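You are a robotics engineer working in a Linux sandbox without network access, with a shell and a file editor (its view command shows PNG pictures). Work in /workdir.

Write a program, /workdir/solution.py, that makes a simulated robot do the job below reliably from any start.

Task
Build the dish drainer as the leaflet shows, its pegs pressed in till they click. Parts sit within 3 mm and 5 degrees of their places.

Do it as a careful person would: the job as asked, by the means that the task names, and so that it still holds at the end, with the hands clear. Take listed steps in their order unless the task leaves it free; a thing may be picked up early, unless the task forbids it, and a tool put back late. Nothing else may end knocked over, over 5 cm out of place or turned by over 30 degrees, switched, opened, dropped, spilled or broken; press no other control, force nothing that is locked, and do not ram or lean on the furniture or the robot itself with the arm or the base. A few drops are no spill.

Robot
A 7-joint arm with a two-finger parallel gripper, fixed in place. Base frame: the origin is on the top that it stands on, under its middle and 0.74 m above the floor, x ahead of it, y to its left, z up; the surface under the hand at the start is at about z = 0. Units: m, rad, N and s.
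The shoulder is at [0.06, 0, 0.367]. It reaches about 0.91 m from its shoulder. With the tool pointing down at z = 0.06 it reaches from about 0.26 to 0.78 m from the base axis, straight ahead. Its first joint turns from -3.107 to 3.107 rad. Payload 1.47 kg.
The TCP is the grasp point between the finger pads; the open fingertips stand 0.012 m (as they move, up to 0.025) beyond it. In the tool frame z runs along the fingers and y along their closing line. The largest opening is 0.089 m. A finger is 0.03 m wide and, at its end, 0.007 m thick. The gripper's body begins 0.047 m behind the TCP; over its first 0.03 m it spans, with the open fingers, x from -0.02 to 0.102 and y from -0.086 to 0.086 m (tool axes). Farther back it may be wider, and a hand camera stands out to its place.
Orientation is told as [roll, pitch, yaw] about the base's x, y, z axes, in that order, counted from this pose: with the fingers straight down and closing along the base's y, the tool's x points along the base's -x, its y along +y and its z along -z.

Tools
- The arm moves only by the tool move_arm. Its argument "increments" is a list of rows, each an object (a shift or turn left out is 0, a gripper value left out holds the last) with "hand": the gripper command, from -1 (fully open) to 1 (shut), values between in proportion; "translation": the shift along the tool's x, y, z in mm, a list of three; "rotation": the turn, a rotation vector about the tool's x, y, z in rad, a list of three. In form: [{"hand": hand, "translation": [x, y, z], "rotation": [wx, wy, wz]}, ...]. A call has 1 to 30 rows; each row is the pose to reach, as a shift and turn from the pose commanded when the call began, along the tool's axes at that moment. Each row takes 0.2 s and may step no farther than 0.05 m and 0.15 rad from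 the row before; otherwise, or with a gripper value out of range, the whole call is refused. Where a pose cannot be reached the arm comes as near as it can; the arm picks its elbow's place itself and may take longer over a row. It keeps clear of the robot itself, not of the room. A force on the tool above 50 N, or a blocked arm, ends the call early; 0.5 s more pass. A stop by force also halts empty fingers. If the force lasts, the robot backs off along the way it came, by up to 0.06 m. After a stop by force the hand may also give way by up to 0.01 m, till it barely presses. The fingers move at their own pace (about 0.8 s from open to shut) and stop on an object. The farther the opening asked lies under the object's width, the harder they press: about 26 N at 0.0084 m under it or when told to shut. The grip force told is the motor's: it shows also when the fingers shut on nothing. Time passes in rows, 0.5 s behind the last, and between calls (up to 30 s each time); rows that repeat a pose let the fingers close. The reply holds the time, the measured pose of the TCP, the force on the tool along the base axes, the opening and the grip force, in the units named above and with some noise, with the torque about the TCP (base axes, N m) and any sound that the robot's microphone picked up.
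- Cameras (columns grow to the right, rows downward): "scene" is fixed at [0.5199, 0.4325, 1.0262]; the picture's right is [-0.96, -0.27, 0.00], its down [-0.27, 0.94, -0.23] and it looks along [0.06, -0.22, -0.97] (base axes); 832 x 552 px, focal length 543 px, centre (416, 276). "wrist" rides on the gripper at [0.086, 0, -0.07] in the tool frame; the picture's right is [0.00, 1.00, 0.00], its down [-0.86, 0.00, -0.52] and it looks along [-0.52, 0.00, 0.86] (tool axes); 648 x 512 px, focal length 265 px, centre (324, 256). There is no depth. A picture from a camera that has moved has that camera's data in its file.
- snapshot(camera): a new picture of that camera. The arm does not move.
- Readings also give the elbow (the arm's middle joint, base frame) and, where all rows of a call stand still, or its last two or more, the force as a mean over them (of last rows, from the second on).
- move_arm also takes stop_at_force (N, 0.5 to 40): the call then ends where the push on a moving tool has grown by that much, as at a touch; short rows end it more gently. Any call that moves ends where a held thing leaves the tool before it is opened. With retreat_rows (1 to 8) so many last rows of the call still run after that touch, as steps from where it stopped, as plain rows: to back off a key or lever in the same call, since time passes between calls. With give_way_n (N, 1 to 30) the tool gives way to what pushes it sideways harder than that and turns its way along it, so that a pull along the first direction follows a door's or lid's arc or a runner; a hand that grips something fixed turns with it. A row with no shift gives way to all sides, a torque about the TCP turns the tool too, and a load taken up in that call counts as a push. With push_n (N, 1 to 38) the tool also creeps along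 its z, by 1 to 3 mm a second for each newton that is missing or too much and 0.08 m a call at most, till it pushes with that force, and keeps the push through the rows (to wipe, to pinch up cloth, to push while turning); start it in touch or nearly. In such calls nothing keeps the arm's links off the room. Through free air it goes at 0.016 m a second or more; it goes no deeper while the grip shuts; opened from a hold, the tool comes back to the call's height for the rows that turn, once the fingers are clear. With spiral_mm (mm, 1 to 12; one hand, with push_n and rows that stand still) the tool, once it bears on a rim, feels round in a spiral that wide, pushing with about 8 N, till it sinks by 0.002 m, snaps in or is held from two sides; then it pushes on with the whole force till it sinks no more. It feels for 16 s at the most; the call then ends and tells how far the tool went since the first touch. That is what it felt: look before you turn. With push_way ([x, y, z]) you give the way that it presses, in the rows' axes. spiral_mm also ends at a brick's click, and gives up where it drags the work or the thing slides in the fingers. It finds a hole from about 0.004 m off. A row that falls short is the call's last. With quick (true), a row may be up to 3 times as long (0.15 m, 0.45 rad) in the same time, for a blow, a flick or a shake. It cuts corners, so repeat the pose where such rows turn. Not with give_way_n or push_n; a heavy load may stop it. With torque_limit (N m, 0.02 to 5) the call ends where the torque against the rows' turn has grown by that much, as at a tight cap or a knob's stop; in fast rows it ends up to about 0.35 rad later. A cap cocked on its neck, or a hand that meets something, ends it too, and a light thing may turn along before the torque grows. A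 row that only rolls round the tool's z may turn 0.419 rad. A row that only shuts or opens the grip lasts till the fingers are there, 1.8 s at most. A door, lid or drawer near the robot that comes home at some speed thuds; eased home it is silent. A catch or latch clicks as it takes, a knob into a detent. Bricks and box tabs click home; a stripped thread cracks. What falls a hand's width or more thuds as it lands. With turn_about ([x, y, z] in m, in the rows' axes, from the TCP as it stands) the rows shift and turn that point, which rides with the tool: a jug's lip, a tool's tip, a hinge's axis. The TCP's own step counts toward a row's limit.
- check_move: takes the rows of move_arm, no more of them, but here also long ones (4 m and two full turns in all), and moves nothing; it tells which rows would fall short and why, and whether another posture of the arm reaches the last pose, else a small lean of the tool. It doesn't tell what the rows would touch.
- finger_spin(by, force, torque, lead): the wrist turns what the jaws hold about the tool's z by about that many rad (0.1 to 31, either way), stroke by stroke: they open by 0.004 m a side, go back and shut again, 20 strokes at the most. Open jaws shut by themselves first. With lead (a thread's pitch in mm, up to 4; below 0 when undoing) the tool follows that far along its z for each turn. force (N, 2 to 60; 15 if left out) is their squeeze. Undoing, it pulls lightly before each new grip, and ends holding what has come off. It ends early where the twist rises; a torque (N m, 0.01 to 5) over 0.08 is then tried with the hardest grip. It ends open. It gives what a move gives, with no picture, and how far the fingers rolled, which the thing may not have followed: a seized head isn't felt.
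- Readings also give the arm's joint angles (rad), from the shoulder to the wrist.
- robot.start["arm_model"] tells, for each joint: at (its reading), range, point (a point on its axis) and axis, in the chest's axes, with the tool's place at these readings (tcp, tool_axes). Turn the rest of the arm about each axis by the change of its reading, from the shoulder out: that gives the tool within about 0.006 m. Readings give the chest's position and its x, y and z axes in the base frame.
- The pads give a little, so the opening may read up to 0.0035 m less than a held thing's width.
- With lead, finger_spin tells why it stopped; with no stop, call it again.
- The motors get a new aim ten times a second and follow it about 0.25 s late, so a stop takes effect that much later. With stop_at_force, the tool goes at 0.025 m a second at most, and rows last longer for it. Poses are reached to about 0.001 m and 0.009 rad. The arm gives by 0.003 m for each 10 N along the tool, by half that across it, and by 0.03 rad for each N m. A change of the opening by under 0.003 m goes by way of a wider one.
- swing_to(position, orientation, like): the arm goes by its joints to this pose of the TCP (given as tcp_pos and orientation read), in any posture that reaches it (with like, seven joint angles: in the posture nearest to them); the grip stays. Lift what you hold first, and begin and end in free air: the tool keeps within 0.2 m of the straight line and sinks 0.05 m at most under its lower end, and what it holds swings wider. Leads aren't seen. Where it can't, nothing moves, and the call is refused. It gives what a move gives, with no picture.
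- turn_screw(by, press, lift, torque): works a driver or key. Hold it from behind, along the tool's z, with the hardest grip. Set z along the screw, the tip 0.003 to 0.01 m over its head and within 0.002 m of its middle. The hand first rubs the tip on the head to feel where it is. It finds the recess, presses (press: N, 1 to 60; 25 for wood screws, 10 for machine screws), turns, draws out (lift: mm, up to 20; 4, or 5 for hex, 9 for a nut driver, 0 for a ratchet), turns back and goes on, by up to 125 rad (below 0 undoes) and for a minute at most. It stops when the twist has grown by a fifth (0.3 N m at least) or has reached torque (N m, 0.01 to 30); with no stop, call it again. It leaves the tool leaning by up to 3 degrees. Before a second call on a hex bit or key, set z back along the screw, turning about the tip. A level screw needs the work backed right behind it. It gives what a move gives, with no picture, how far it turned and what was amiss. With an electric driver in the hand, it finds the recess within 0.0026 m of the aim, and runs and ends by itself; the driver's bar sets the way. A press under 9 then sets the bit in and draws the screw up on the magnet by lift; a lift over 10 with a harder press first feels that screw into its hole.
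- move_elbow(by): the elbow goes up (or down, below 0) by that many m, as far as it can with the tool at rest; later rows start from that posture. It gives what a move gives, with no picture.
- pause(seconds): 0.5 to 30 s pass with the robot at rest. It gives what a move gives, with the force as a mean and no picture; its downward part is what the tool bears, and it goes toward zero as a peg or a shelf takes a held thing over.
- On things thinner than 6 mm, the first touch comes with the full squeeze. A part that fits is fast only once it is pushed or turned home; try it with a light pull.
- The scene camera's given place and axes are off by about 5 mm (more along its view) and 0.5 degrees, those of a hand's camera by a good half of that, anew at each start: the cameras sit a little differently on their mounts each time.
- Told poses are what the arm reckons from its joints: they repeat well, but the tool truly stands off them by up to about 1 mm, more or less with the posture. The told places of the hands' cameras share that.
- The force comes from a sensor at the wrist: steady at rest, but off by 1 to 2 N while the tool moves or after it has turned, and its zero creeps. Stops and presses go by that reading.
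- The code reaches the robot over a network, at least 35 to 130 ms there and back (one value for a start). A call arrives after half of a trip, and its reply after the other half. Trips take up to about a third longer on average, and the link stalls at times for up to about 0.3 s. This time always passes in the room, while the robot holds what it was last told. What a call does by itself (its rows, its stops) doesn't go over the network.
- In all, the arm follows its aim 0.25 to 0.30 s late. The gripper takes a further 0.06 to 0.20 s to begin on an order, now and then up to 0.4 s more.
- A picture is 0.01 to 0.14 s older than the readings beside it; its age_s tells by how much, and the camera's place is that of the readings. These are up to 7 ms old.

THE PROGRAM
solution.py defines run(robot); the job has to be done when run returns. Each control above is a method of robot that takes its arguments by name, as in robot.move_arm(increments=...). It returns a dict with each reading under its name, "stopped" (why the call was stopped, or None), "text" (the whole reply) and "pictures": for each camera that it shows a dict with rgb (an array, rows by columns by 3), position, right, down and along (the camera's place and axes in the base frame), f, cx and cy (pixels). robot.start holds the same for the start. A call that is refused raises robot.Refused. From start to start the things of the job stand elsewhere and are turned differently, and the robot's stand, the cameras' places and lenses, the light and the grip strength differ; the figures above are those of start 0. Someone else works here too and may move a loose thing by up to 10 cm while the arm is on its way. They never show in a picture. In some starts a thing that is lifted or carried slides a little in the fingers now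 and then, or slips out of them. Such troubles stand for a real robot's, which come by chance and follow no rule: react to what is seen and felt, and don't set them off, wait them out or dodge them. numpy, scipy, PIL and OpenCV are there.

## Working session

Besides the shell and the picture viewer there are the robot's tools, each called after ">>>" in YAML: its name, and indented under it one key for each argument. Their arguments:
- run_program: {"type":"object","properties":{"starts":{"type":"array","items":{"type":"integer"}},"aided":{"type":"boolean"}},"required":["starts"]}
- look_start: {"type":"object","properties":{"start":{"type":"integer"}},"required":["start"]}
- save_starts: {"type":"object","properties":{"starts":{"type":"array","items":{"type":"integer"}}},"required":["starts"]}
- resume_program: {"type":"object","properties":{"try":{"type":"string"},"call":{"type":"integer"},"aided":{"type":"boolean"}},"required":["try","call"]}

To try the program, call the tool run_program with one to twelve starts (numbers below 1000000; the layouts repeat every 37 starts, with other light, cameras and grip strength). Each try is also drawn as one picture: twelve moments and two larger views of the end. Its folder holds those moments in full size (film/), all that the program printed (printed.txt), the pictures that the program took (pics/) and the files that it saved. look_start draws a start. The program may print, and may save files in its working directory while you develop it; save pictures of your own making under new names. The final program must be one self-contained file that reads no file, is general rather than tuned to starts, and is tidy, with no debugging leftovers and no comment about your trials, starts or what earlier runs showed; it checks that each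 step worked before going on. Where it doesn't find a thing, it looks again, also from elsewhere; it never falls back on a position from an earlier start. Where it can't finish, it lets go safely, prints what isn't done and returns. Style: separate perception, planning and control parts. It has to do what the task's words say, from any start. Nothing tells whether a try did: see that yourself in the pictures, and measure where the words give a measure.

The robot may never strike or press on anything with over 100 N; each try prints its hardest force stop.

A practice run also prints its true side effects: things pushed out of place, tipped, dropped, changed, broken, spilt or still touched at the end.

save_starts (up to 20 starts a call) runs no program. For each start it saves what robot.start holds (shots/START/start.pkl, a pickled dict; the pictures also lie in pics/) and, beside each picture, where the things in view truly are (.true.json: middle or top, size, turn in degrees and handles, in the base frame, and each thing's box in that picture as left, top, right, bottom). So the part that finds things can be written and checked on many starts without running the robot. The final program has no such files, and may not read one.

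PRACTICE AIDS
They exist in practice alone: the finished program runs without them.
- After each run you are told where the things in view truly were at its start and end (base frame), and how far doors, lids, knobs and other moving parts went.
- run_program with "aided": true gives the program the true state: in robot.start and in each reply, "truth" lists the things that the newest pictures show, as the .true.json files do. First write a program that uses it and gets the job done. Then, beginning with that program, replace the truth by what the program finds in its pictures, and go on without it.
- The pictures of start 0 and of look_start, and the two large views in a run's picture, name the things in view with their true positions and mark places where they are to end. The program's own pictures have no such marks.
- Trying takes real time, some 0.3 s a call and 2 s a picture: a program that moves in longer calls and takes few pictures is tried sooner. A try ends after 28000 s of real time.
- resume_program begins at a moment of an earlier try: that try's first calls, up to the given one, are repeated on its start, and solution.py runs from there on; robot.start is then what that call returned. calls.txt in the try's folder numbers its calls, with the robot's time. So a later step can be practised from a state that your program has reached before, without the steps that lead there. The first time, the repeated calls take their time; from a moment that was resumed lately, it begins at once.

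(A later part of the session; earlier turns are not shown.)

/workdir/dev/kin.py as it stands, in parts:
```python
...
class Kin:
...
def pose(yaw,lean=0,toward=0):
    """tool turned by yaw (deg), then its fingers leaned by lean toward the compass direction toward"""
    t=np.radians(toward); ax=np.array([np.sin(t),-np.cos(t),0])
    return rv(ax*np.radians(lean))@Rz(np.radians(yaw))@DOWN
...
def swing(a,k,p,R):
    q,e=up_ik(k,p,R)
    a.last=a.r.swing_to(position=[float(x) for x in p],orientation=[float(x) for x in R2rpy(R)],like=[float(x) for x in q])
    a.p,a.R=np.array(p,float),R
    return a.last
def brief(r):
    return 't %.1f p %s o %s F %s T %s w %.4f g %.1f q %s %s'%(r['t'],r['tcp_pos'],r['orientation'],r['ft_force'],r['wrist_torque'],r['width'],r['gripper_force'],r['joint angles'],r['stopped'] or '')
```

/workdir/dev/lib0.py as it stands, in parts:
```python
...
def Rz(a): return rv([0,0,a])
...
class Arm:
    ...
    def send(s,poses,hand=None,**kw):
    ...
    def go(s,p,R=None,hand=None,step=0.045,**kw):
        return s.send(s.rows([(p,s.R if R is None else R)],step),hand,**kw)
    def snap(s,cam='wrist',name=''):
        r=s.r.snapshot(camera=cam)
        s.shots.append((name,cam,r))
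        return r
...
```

View /tmp/a.jpg

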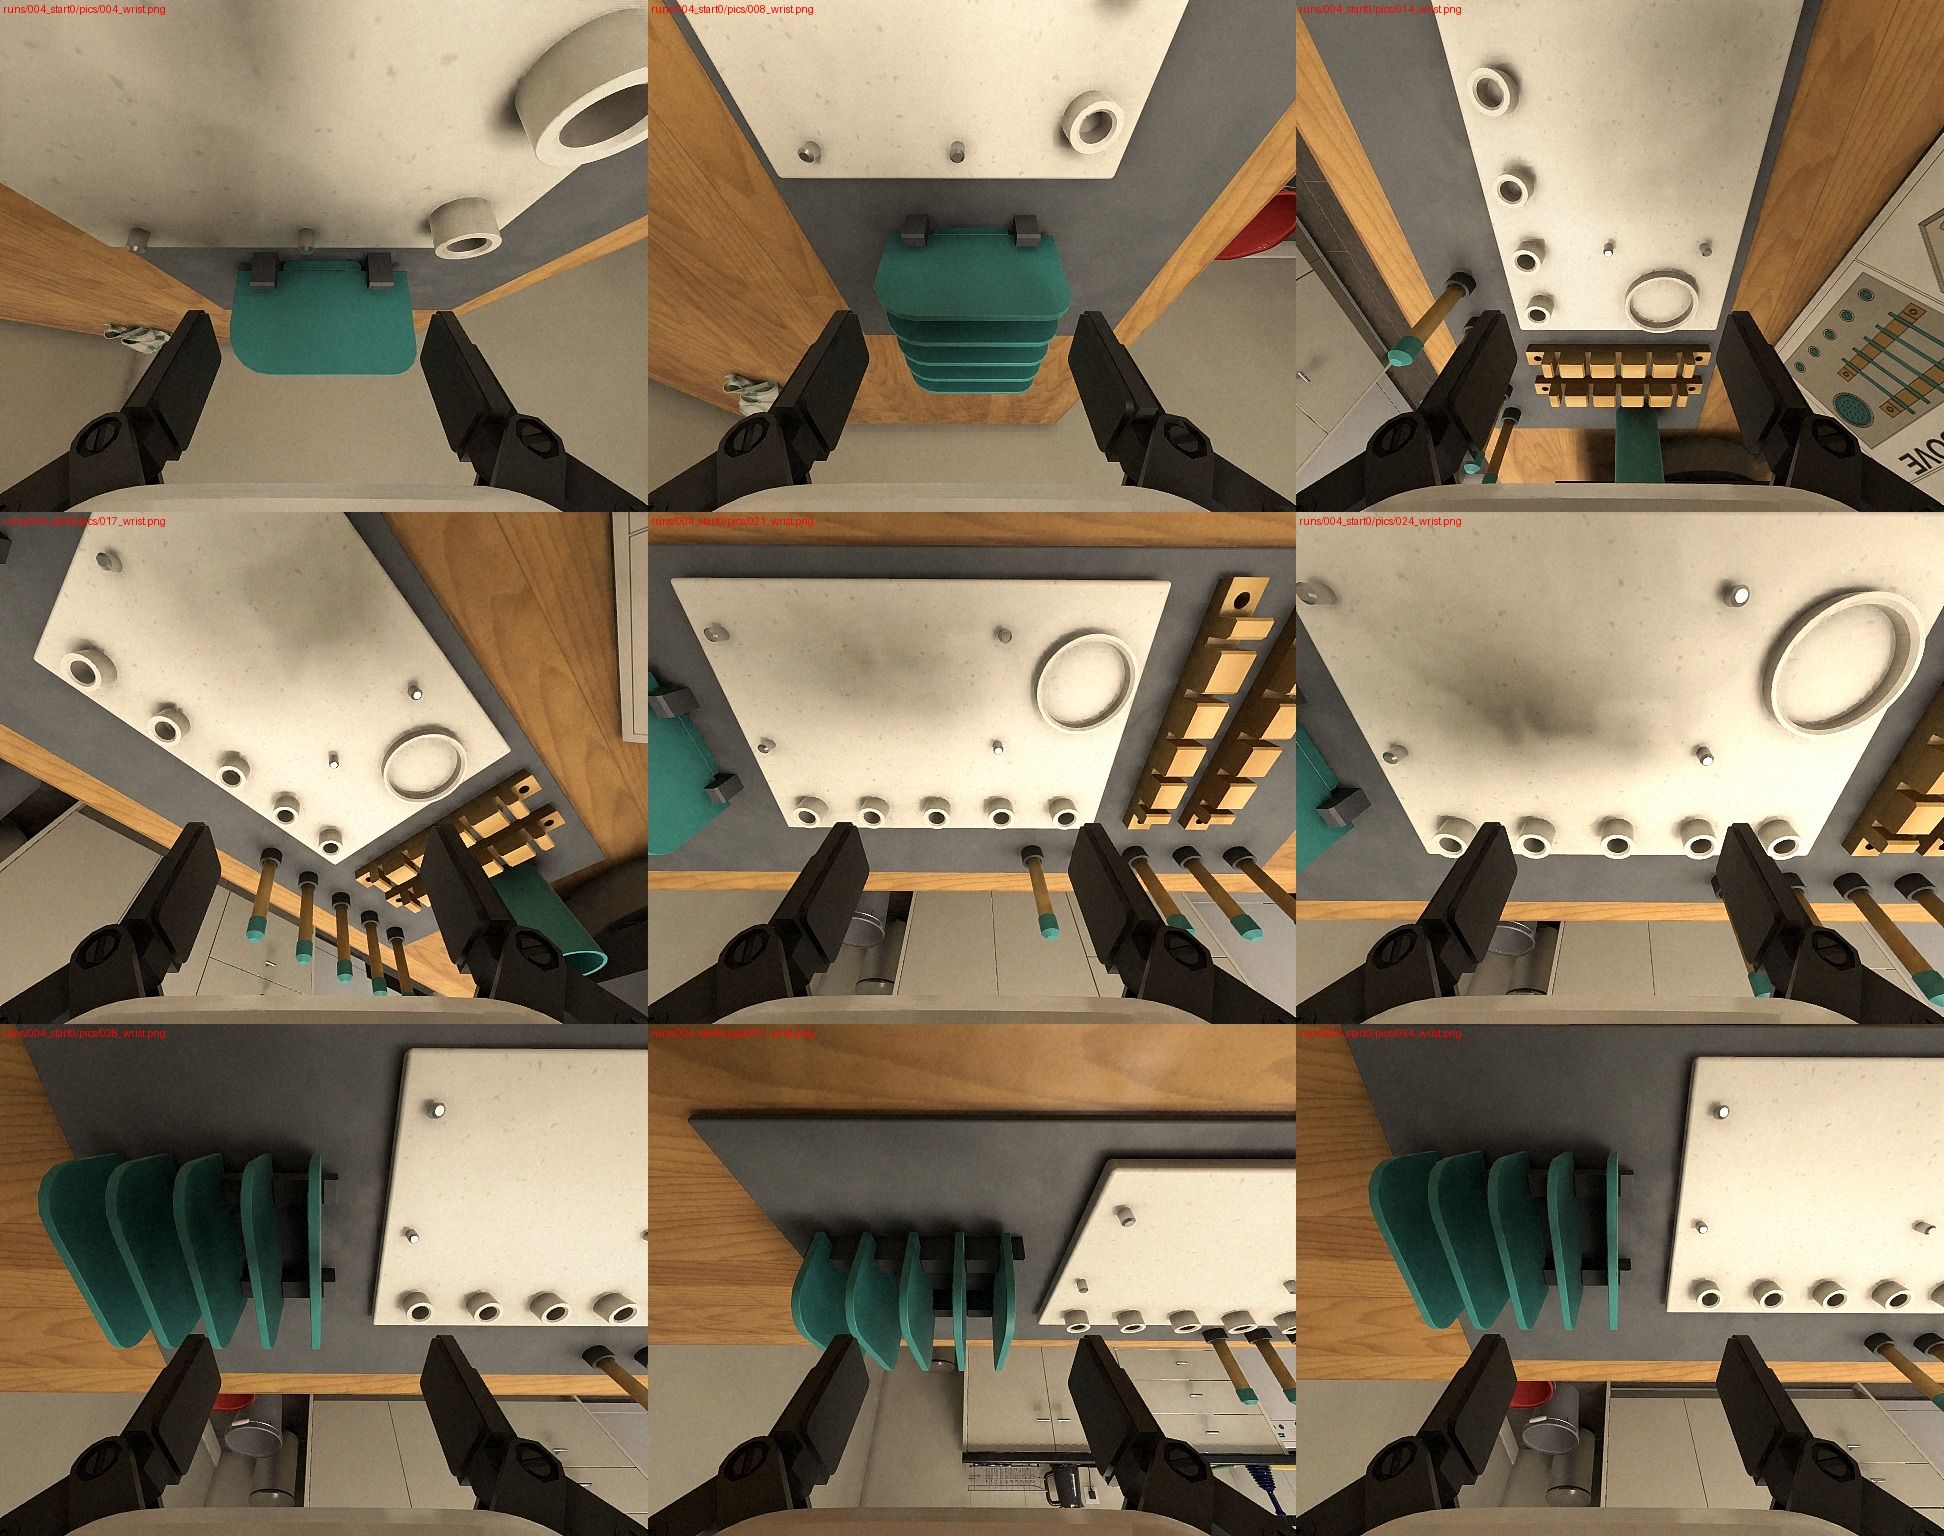

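View /tmp/b.jpg

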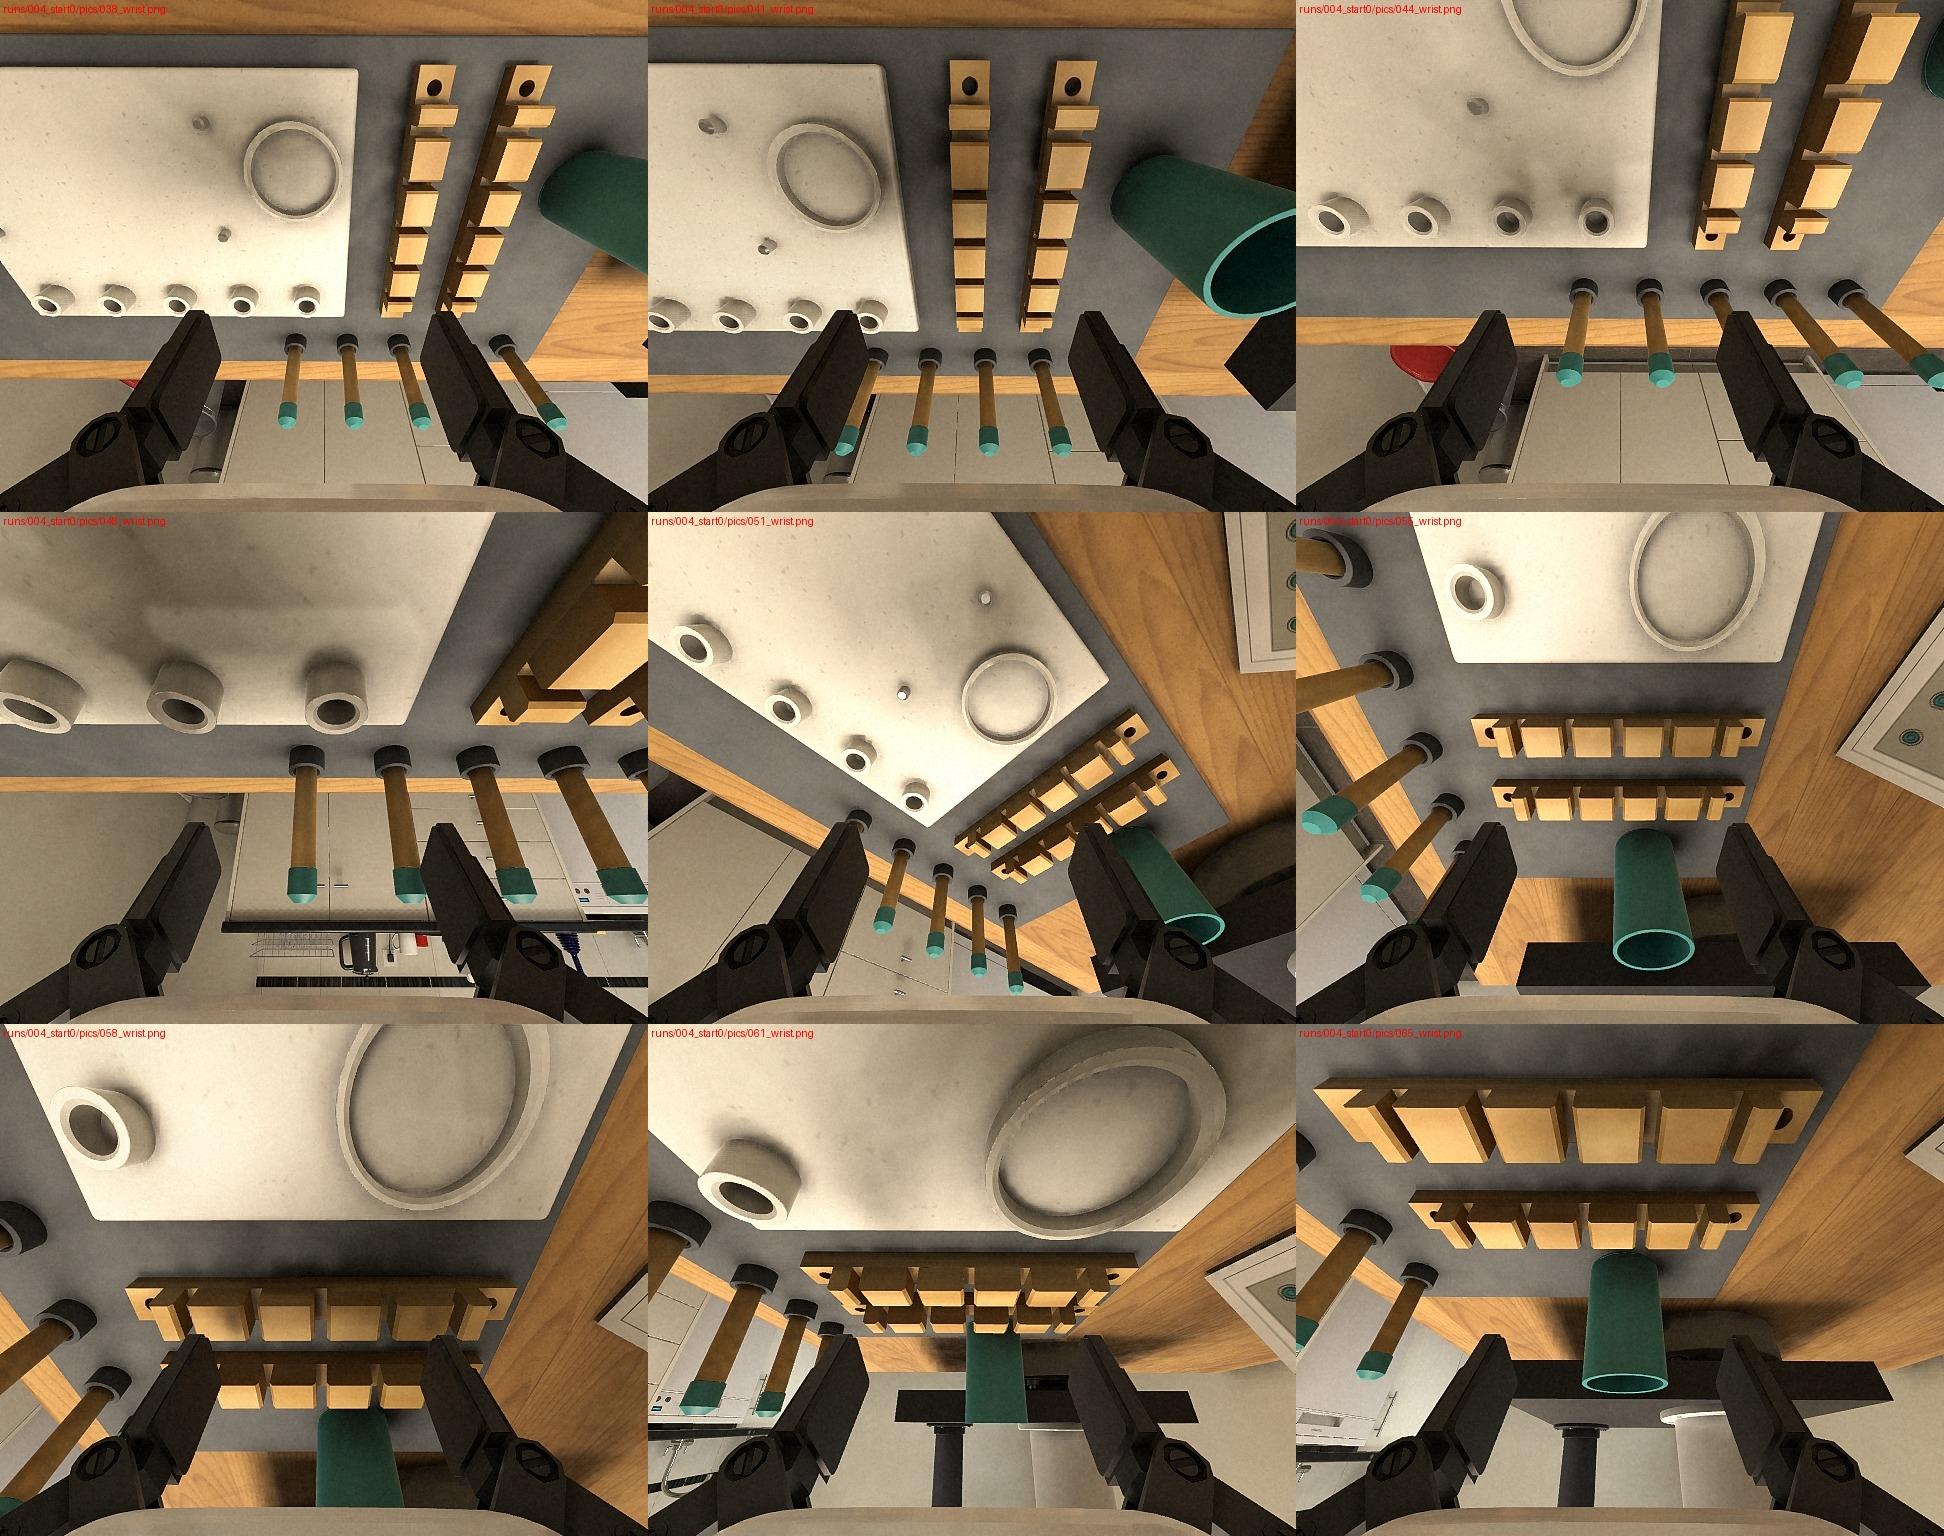

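```bash
cd /workdir; cat > dev/vis.py <<'E'
import numpy as np, cv2, json, glob, pickle
from PIL import Image
from scipy.spatial.transform import Rotation as Rot
np.set_printoptions(precision=4,suppress=True,linewidth=170)
def load(f):
    d=json.load(open(f.replace('.png','.json'))); d['rgb']=np.array(Image.open(f).convert('RGB')); return d
class Cam:
    def __init__(s,d,delta=None):
        s.rgb=d['rgb']; R=np.array([d['right'],d['down'],d['along']]).T
        u,_,vt=np.linalg.svd(R); s.R0=u@vt; s.p0=np.array(d['position']); s.f=d['f']; s.c=np.array([d['cx'],d['cy']])-0.5
        s.set(np.zeros(6) if delta is None else delta)
    def set(s,dl):
        s.p=s.p0+s.R0@dl[:3]; s.R=s.R0@Rot.from_rotvec(dl[3:6]).as_matrix(); s.k=dl[6:] if len(dl)>6 else (0,0)
    def proj(s,X):
        Y=(np.asarray(X)-s.p)@s.R; n=Y[...,:2]/Y[...,2:]
        return n*(1+s.k[0]+s.k[1]*(n**2).sum(-1,keepdims=True))*s.f+s.c
    def ray(s,uv):
        n=(np.asarray(uv,float)-s.c)/s.f
        return np.concatenate([n,np.ones_like(n[...,:1])],-1)@s.R.T
    def onz(s,uv,z):
        r=s.ray(uv); return s.p+r*((z-s.p[2])/r[...,2:])
def ortho(cam,o,ex,ey,w,h,res):
    i,j=np.meshgrid(np.arange(int(w/res)),np.arange(int(h/res)))
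    X=np.array(o)+i[...,None]*res*np.array(ex)+j[...,None]*res*np.array(ey)
    uv=cam.proj(X).astype(np.float32)
    return cv2.remap(cam.rgb,uv[...,0],uv[...,1],cv2.INTER_CUBIC)
E
cat > /tmp/ba.py <<'E'
import sys; sys.path.insert(0,'/workdir/dev')
from vis import *
from scipy.optimize import least_squares
F=sorted(glob.glob('runs/004_start0/pics/*wrist.png'))[1:25]+sorted(glob.glob('runs/003_start0/pics/*wrist.png'))[:]
cams=[Cam(load(f)) for f in F]
sift=cv2.SIFT_create(3000,contrastThreshold=0.01)
mask=np.full((512,648),255,np.uint8); mask[305:,:230]=0; mask[305:,415:]=0; mask[475:]=0
K=[sift.detectAndCompute(cv2.cvtColor(c.rgb,cv2.COLOR_RGB2GRAY),mask) for c in cams]
bf=cv2.BFMatcher()
def epi(a,b,ua,ub):
    ra=a.ray(ua); rb=b.ray(ub); t=b.p-a.p
    n=np.cross(t,ra); n/=np.linalg.norm(n,axis=1)[:,None]
    return (n*rb).sum(1)/np.linalg.norm(rb,axis=1)*265
M=[]
for i in range(len(F)):
    for j in range(i):
        if np.linalg.norm(cams[i].p-cams[j].p)<0.04: continue
        m=[a for a,b in bf.knnMatch(K[i][1],K[j][1],k=2) if a.distance<0.7*b.distance]
        if len(m)<8: continue
        ua=np.array([K[i][0][x.queryIdx].pt for x in m])-0.25; ub=np.array([K[j][0][x.trainIdx].pt for x in m])-0.25
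        g=np.abs(epi(cams[i],cams[j],ua,ub))<6
        if g.sum()>=8: M.append((i,j,ua[g],ub[g]))
print(len(M),sum(len(m[2]) for m in M))
def res(x):
    for c in cams: c.set(x[:6])
    def und(u):
        n=(u-cams[0].c)/265.3; return n*(1-x[6]-x[7]*(n**2).sum(1,keepdims=True))*265.3+cams[0].c
    return np.concatenate([epi(cams[i],cams[j],und(a),und(b)) for i,j,a,b in M])
for free in (6,8):
    r=least_squares(lambda x:res(np.r_[x,np.zeros(8-free)]),np.zeros(free),loss='cauchy',f_scale=0.4,x_scale=0.001)
    print(r.x*1000,np.median(np.abs(r.fun)),np.median(np.abs(res(np.zeros(8)))))
E
python3 /tmp/ba.py
```

```text
63 2146
[ 1.3856 -2.0372  1.4902 -0.3832 -2.2112 -2.8935] 0.32729313725143494 0.473674894540665
[ 1.3653 -2.2417  1.4646 -0.6212 -2.2341 -2.9269  0.9778 -0.4997] 0.32853119165601385 0.473674894540665
```

```bash
cd /workdir; cat >> dev/vis.py <<'E'
def gridview(cam,o,ex,ey,w,h,res,step=0.01,a0=0,b0=0):
    im=ortho(cam,o,ex,ey,w,h,res).copy()
    ov=im.copy()
    for i in range(int(w/step)+1):
        x=int(round(i*step/res)); cv2.line(ov,(x,0),(x,im.shape[0]),(255,0,0) if i%5==0 else (0,0,255),1)
    for i in range(int(h/step)+1):
        y=int(round(i*step/res)); cv2.line(ov,(0,y),(im.shape[1],y),(255,0,0) if i%5==0 else (0,0,255),1)
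    return cv2.addWeighted(im,0.65,ov,0.35,0)
D0=np.array([1.3856,-2.0372,1.4902,-0.3832,-2.2112,-2.8935])*1e-3
def save(im,f='/tmp/a.jpg'): Image.fromarray(im).save(f,quality=92)
E
cat > /tmp/o.py <<'E'
import sys; sys.path.insert(0,'/workdir/dev')
from vis import *
P='runs/004_start0/pics/%03d_wrist.png'
print(sorted(glob.glob('runs/004_start0/pics/*wrist.png')))
C=lambda n:Cam(load(P%n),D0)
ims=[]
# fin face x=0.731; y -70..70 about .145 ; z .09 .. 0
a=gridview(C(4),[0.731,0.075,0.09],[0,1,0],[0,0,-1],0.14,0.09,0.00015)
b=gridview(C(4),[0.720,0.075,0.09],[0,1,0],[0,0,-1],0.14,0.09,0.00015)
# rail face x=.341
c=gridview(C(58),[0.341,0.02,0.045],[0,1,0],[0,0,-1],0.22,0.045,0.00012)
d=gridview(C(65),[0.341,0.02,0.045],[0,1,0],[0,0,-1],0.22,0.045,0.00012)
e=gridview(C(65),[0.345,0.02,0.036],[0,1,0],[-1,0,0],0.22,0.03,0.00012)
W=1880
pad=lambda i:np.pad(i,((0,4),(0,W-i.shape[1]),(0,0)))
save(np.vstack([pad(np.hstack([a,b])),pad(c),pad(d),pad(e)]))
E
python3 /tmp/o.py
```

```text
['runs/004_start0/pics/000_wrist.png', 'runs/004_start0/pics/004_wrist.png', 'runs/004_start0/pics/008_wrist.png', 'runs/004_start0/pics/014_wrist.png', 'runs/004_start0/pics/017_wrist.png', 'runs/004_start0/pics/021_wrist.png', 'runs/004_start0/pics/024_wrist.png', 'runs/004_start0/pics/028_wrist.png', 'runs/004_start0/pics/031_wrist.png', 'runs/004_start0/pics/034_wrist.png', 'runs/004_start0/pics/038_wrist.png', 'runs/004_start0/pics/041_wrist.png', 'runs/004_start0/pics/044_wrist.png', 'runs/004_start0/pics/048_wrist.png', 'runs/004_start0/pics/051_wrist.png', 'runs/004_start0/pics/055_wrist.png', 'runs/004_start0/pics/058_wrist.png', 'runs/004_start0/pics/061_wrist.png', 'runs/004_start0/pics/065_wrist.png', 'runs/004_start0/pics/068_wrist.png', 'runs/004_start0/pics/072_wrist.png', 'runs/004_start0/pics/075_wrist.png',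 'runs/004_start0/pics/079_wrist.png', 'runs/004_start0/pics/082_wrist.png', 'runs/004_start0/pics/085_wrist.png', 'runs/004_start0/pics/125_wrist.png', 'runs/004_start0/pics/128_wrist.png', 'runs/004_start0/pics/130_wrist.png', 'runs/004_start0/pics/132_wrist.png', 'runs/004_start0/pics/134_wrist.png']
```

View /tmp/a.jpg

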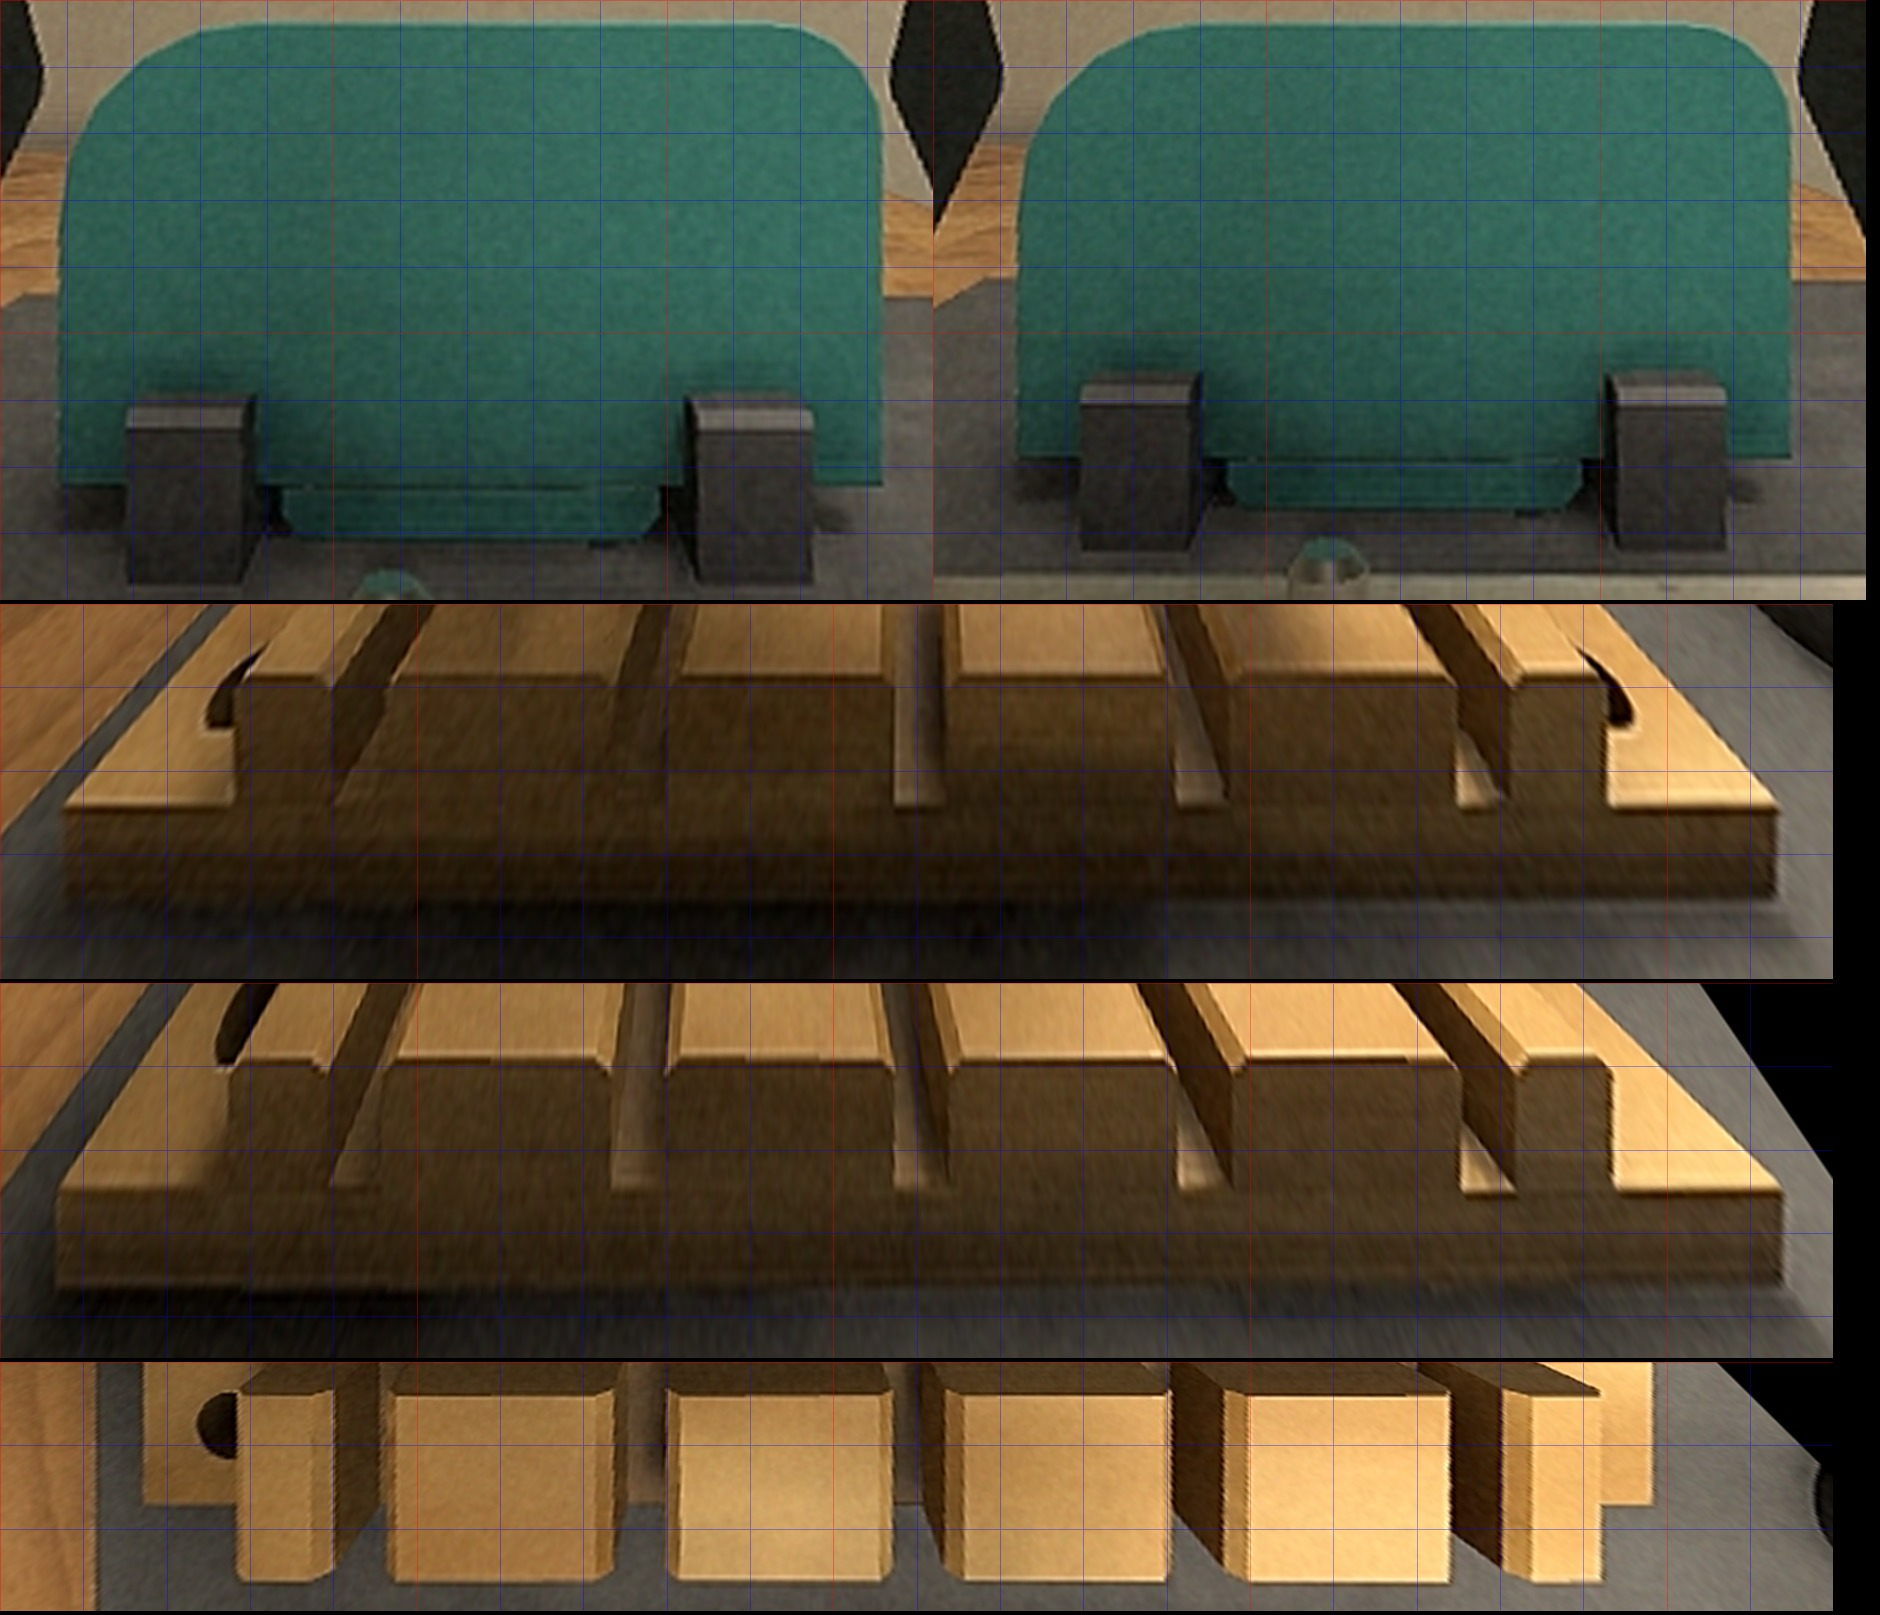

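```bash
cd /workdir; cat > /tmp/o.py <<'E'
import sys; sys.path.insert(0,'/workdir/dev')
from vis import *
P='runs/004_start0/pics/%03d_wrist.png'
C=lambda n:Cam(load(P%n),D0)
a=gridview(C(48),[0.45,0.282,0.11],[-1,0,0],[0,0,-1],0.1,0.11,0.00015)
b=gridview(C(48),[0.45,0.206,0.05],[-1,0,0],[0,0,-1],0.1,0.05,0.00015)
c=gridview(C(61),[0.42,0.03,0.05],[0,1,0],[0,0,-1],0.1,0.05,0.00015)
im=Image.open('runs/003_start0/pics/004_wrist.png').rotate(180).crop((200,240,380,390)).resize((720,600),Image.LANCZOS)
im2=Image.open('runs/003_start0/pics/004_wrist.png').rotate(180).crop((370,290,570,440)).resize((800,600),Image.LANCZOS)
W=1880
pad=lambda i:np.pad(i,((0,4),(0,W-i.shape[1]),(0,0)))
bc=np.vstack([b,c]); bc=np.pad(bc,((0,a.shape[0]-bc.shape[0]),(0,0),(0,0)))
save(np.vstack([pad(np.hstack([a,bc])),pad(np.hstack([np.array(im),np.array(im2)]))]))
E
python3 /tmp/o.py
```

```text
(no output)
```

View /tmp/a.jpg

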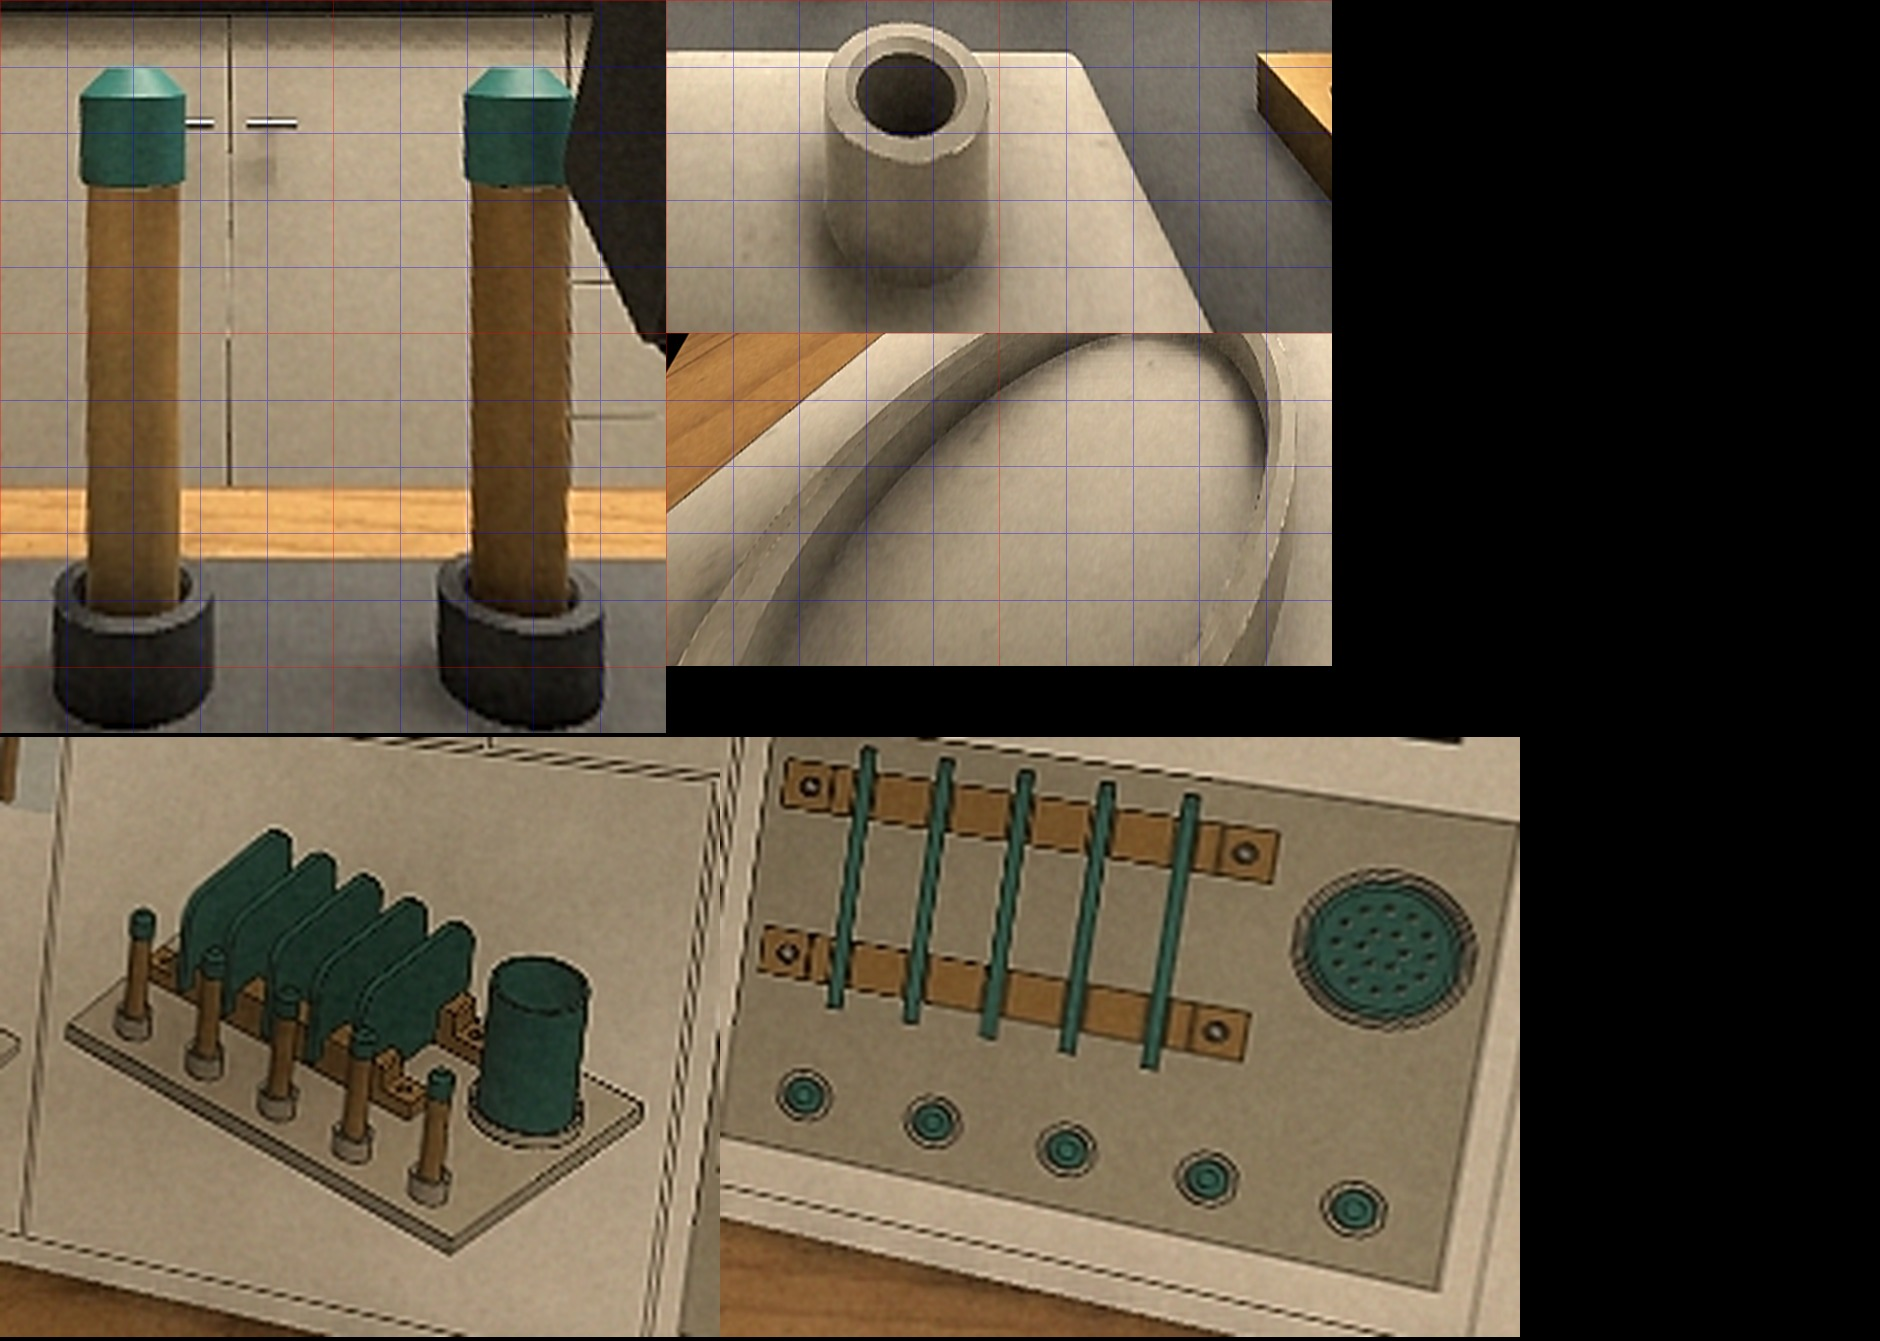

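```bash
cd /workdir; cat > /tmp/o.py <<'E'
import sys; sys.path.insert(0,'/workdir/dev')
from vis import *
P='runs/004_start0/pics/%03d_wrist.png'
C=lambda n:Cam(load(P%n),D0)
# triangulate hand-picked features by plane sweep: show overlays of two views at several z
ims=[]
for z in (0.020,0.039):
    ims.append(np.hstack([gridview(C(n),[0.37,0.24,z],[1,0,0],[0,-1,0],0.32,0.22,0.00034) for n in (21,82)]))
save(np.vstack(ims))
E
python3 /tmp/o.py
```

```text
(no output)
```

View /tmp/a.jpg

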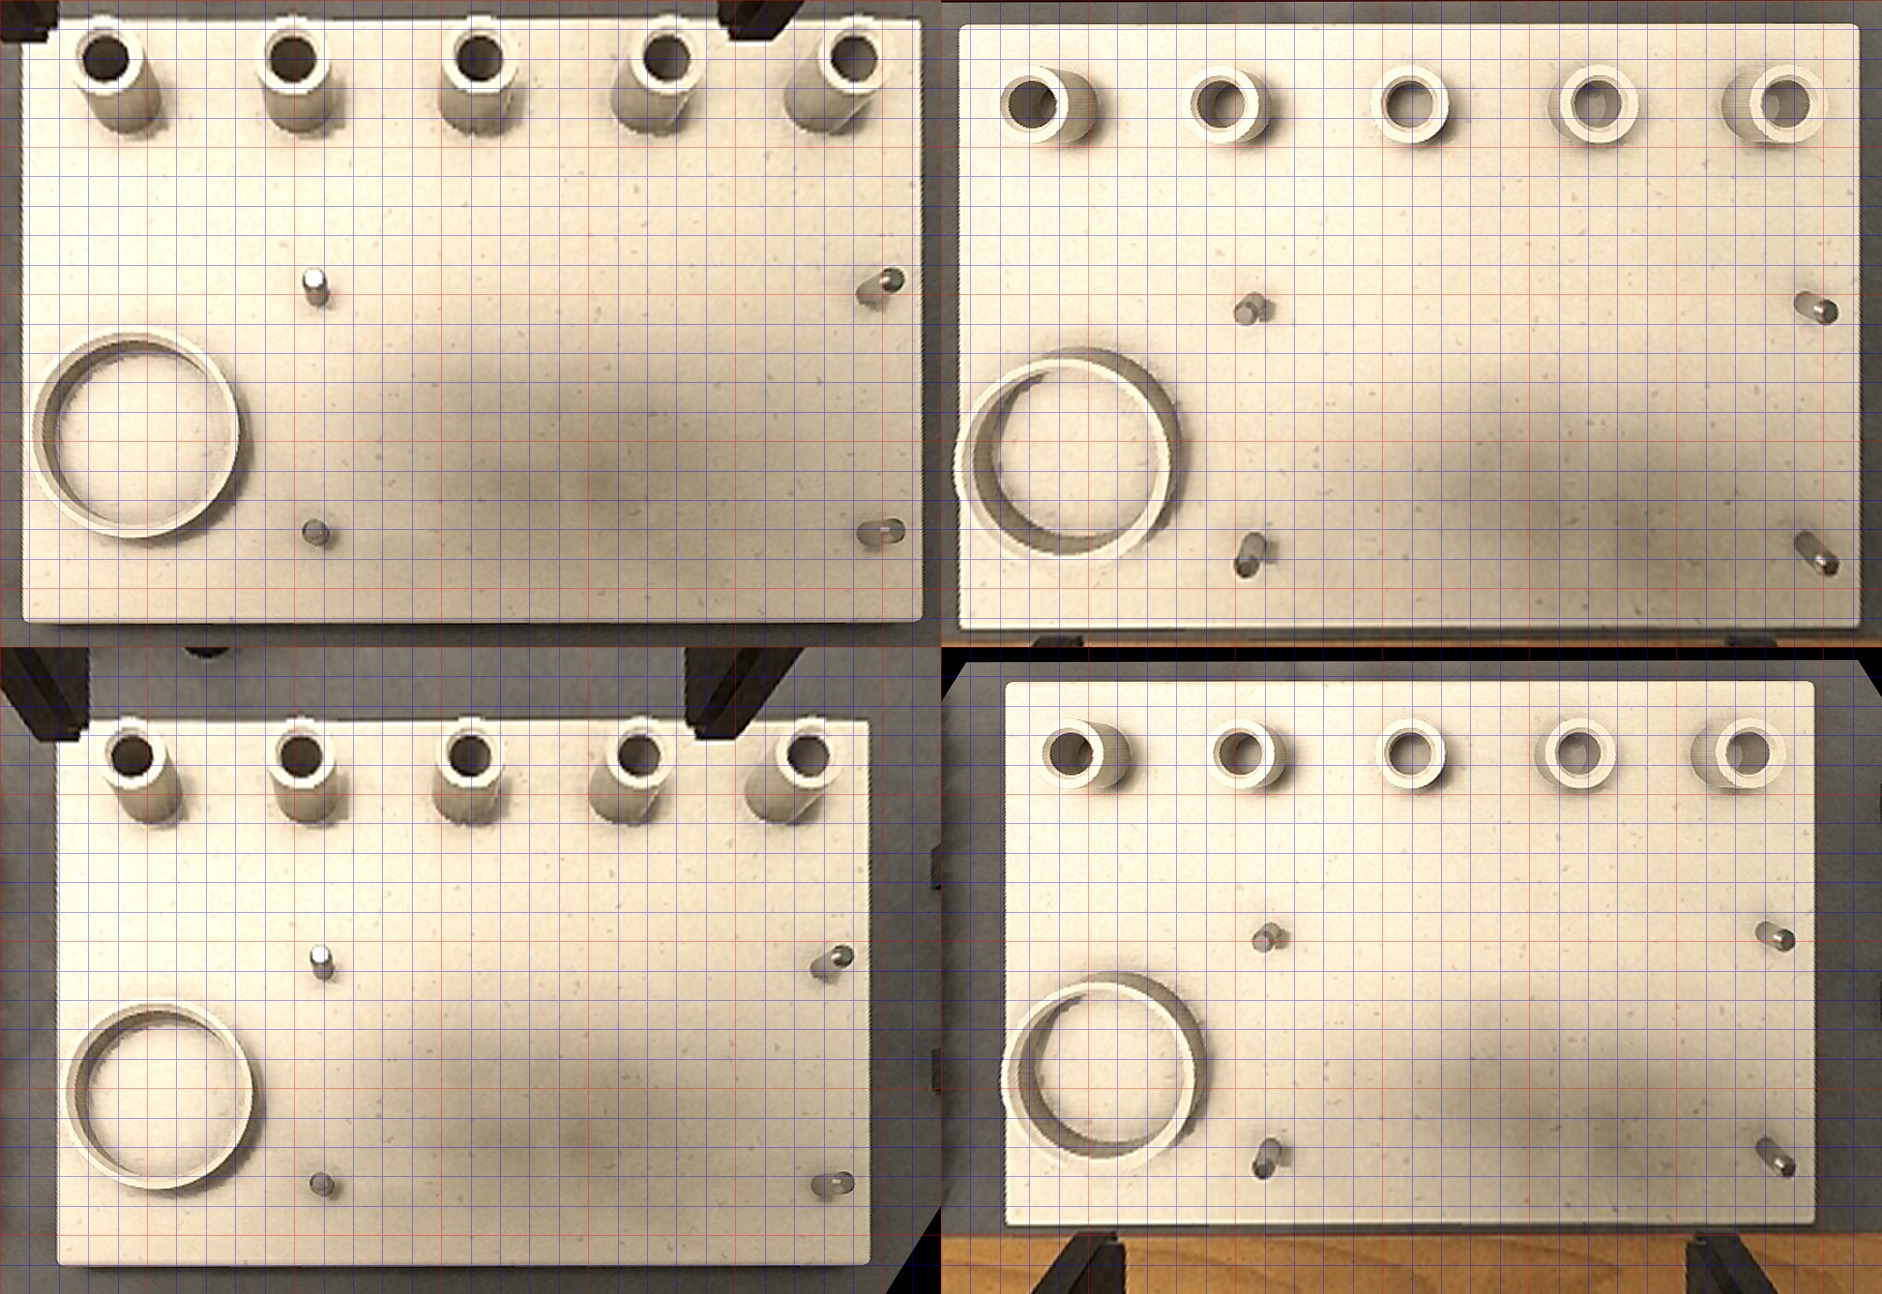

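```bash
cd /workdir; cat > solution.py <<'E'
import sys,os
sys.path.insert(0,'/workdir/dev')
from kin import *
def run(robot):
    a=Arm(robot); k=Kin(robot.start)
    def v(p,R,name='',cam='wrist',hand=None):
        r=a.go(p,R,hand=hand); a.send([(a.p,a.R)]*3); r=a.last; print(brief(r)); r=a.snap(cam,name=name)
    swing(a,k,[0.5,0.05,0.28],pose(270))
    v([0.50,-0.09,0.17],pose(270,22,270),'leaf')
    v([0.49,-0.105,0.125],pose(270,22,270),'leaf')
    v([0.49,-0.13,0.20],pose(270,22,270),'leaf')
    a.go([0.5,0.1,0.35],pose(180))
    sc=robot.start['pictures']['scene']
    c=np.array(sc['position']); al=np.array(sc['along'])
    p=c+al*0.42+np.array([0.08,0.05,0])
    z=np.array([0.8,0.6,0]); z-=al*(z@al); z/=np.linalg.norm(z)
    x=-al; R=np.array([x,np.cross(z,x),z]).T
    swing(a,k,p,R)
    for h in (-1,0,0.85): v(p,R,'grip','scene',h)
    v(p,R@Rz(np.pi/2),'grip','scene',0.85)
    v(p,R@Rz(np.pi*0.9),'grip','scene',0.85)
    a.save()
E
```

```text
(no output)
```

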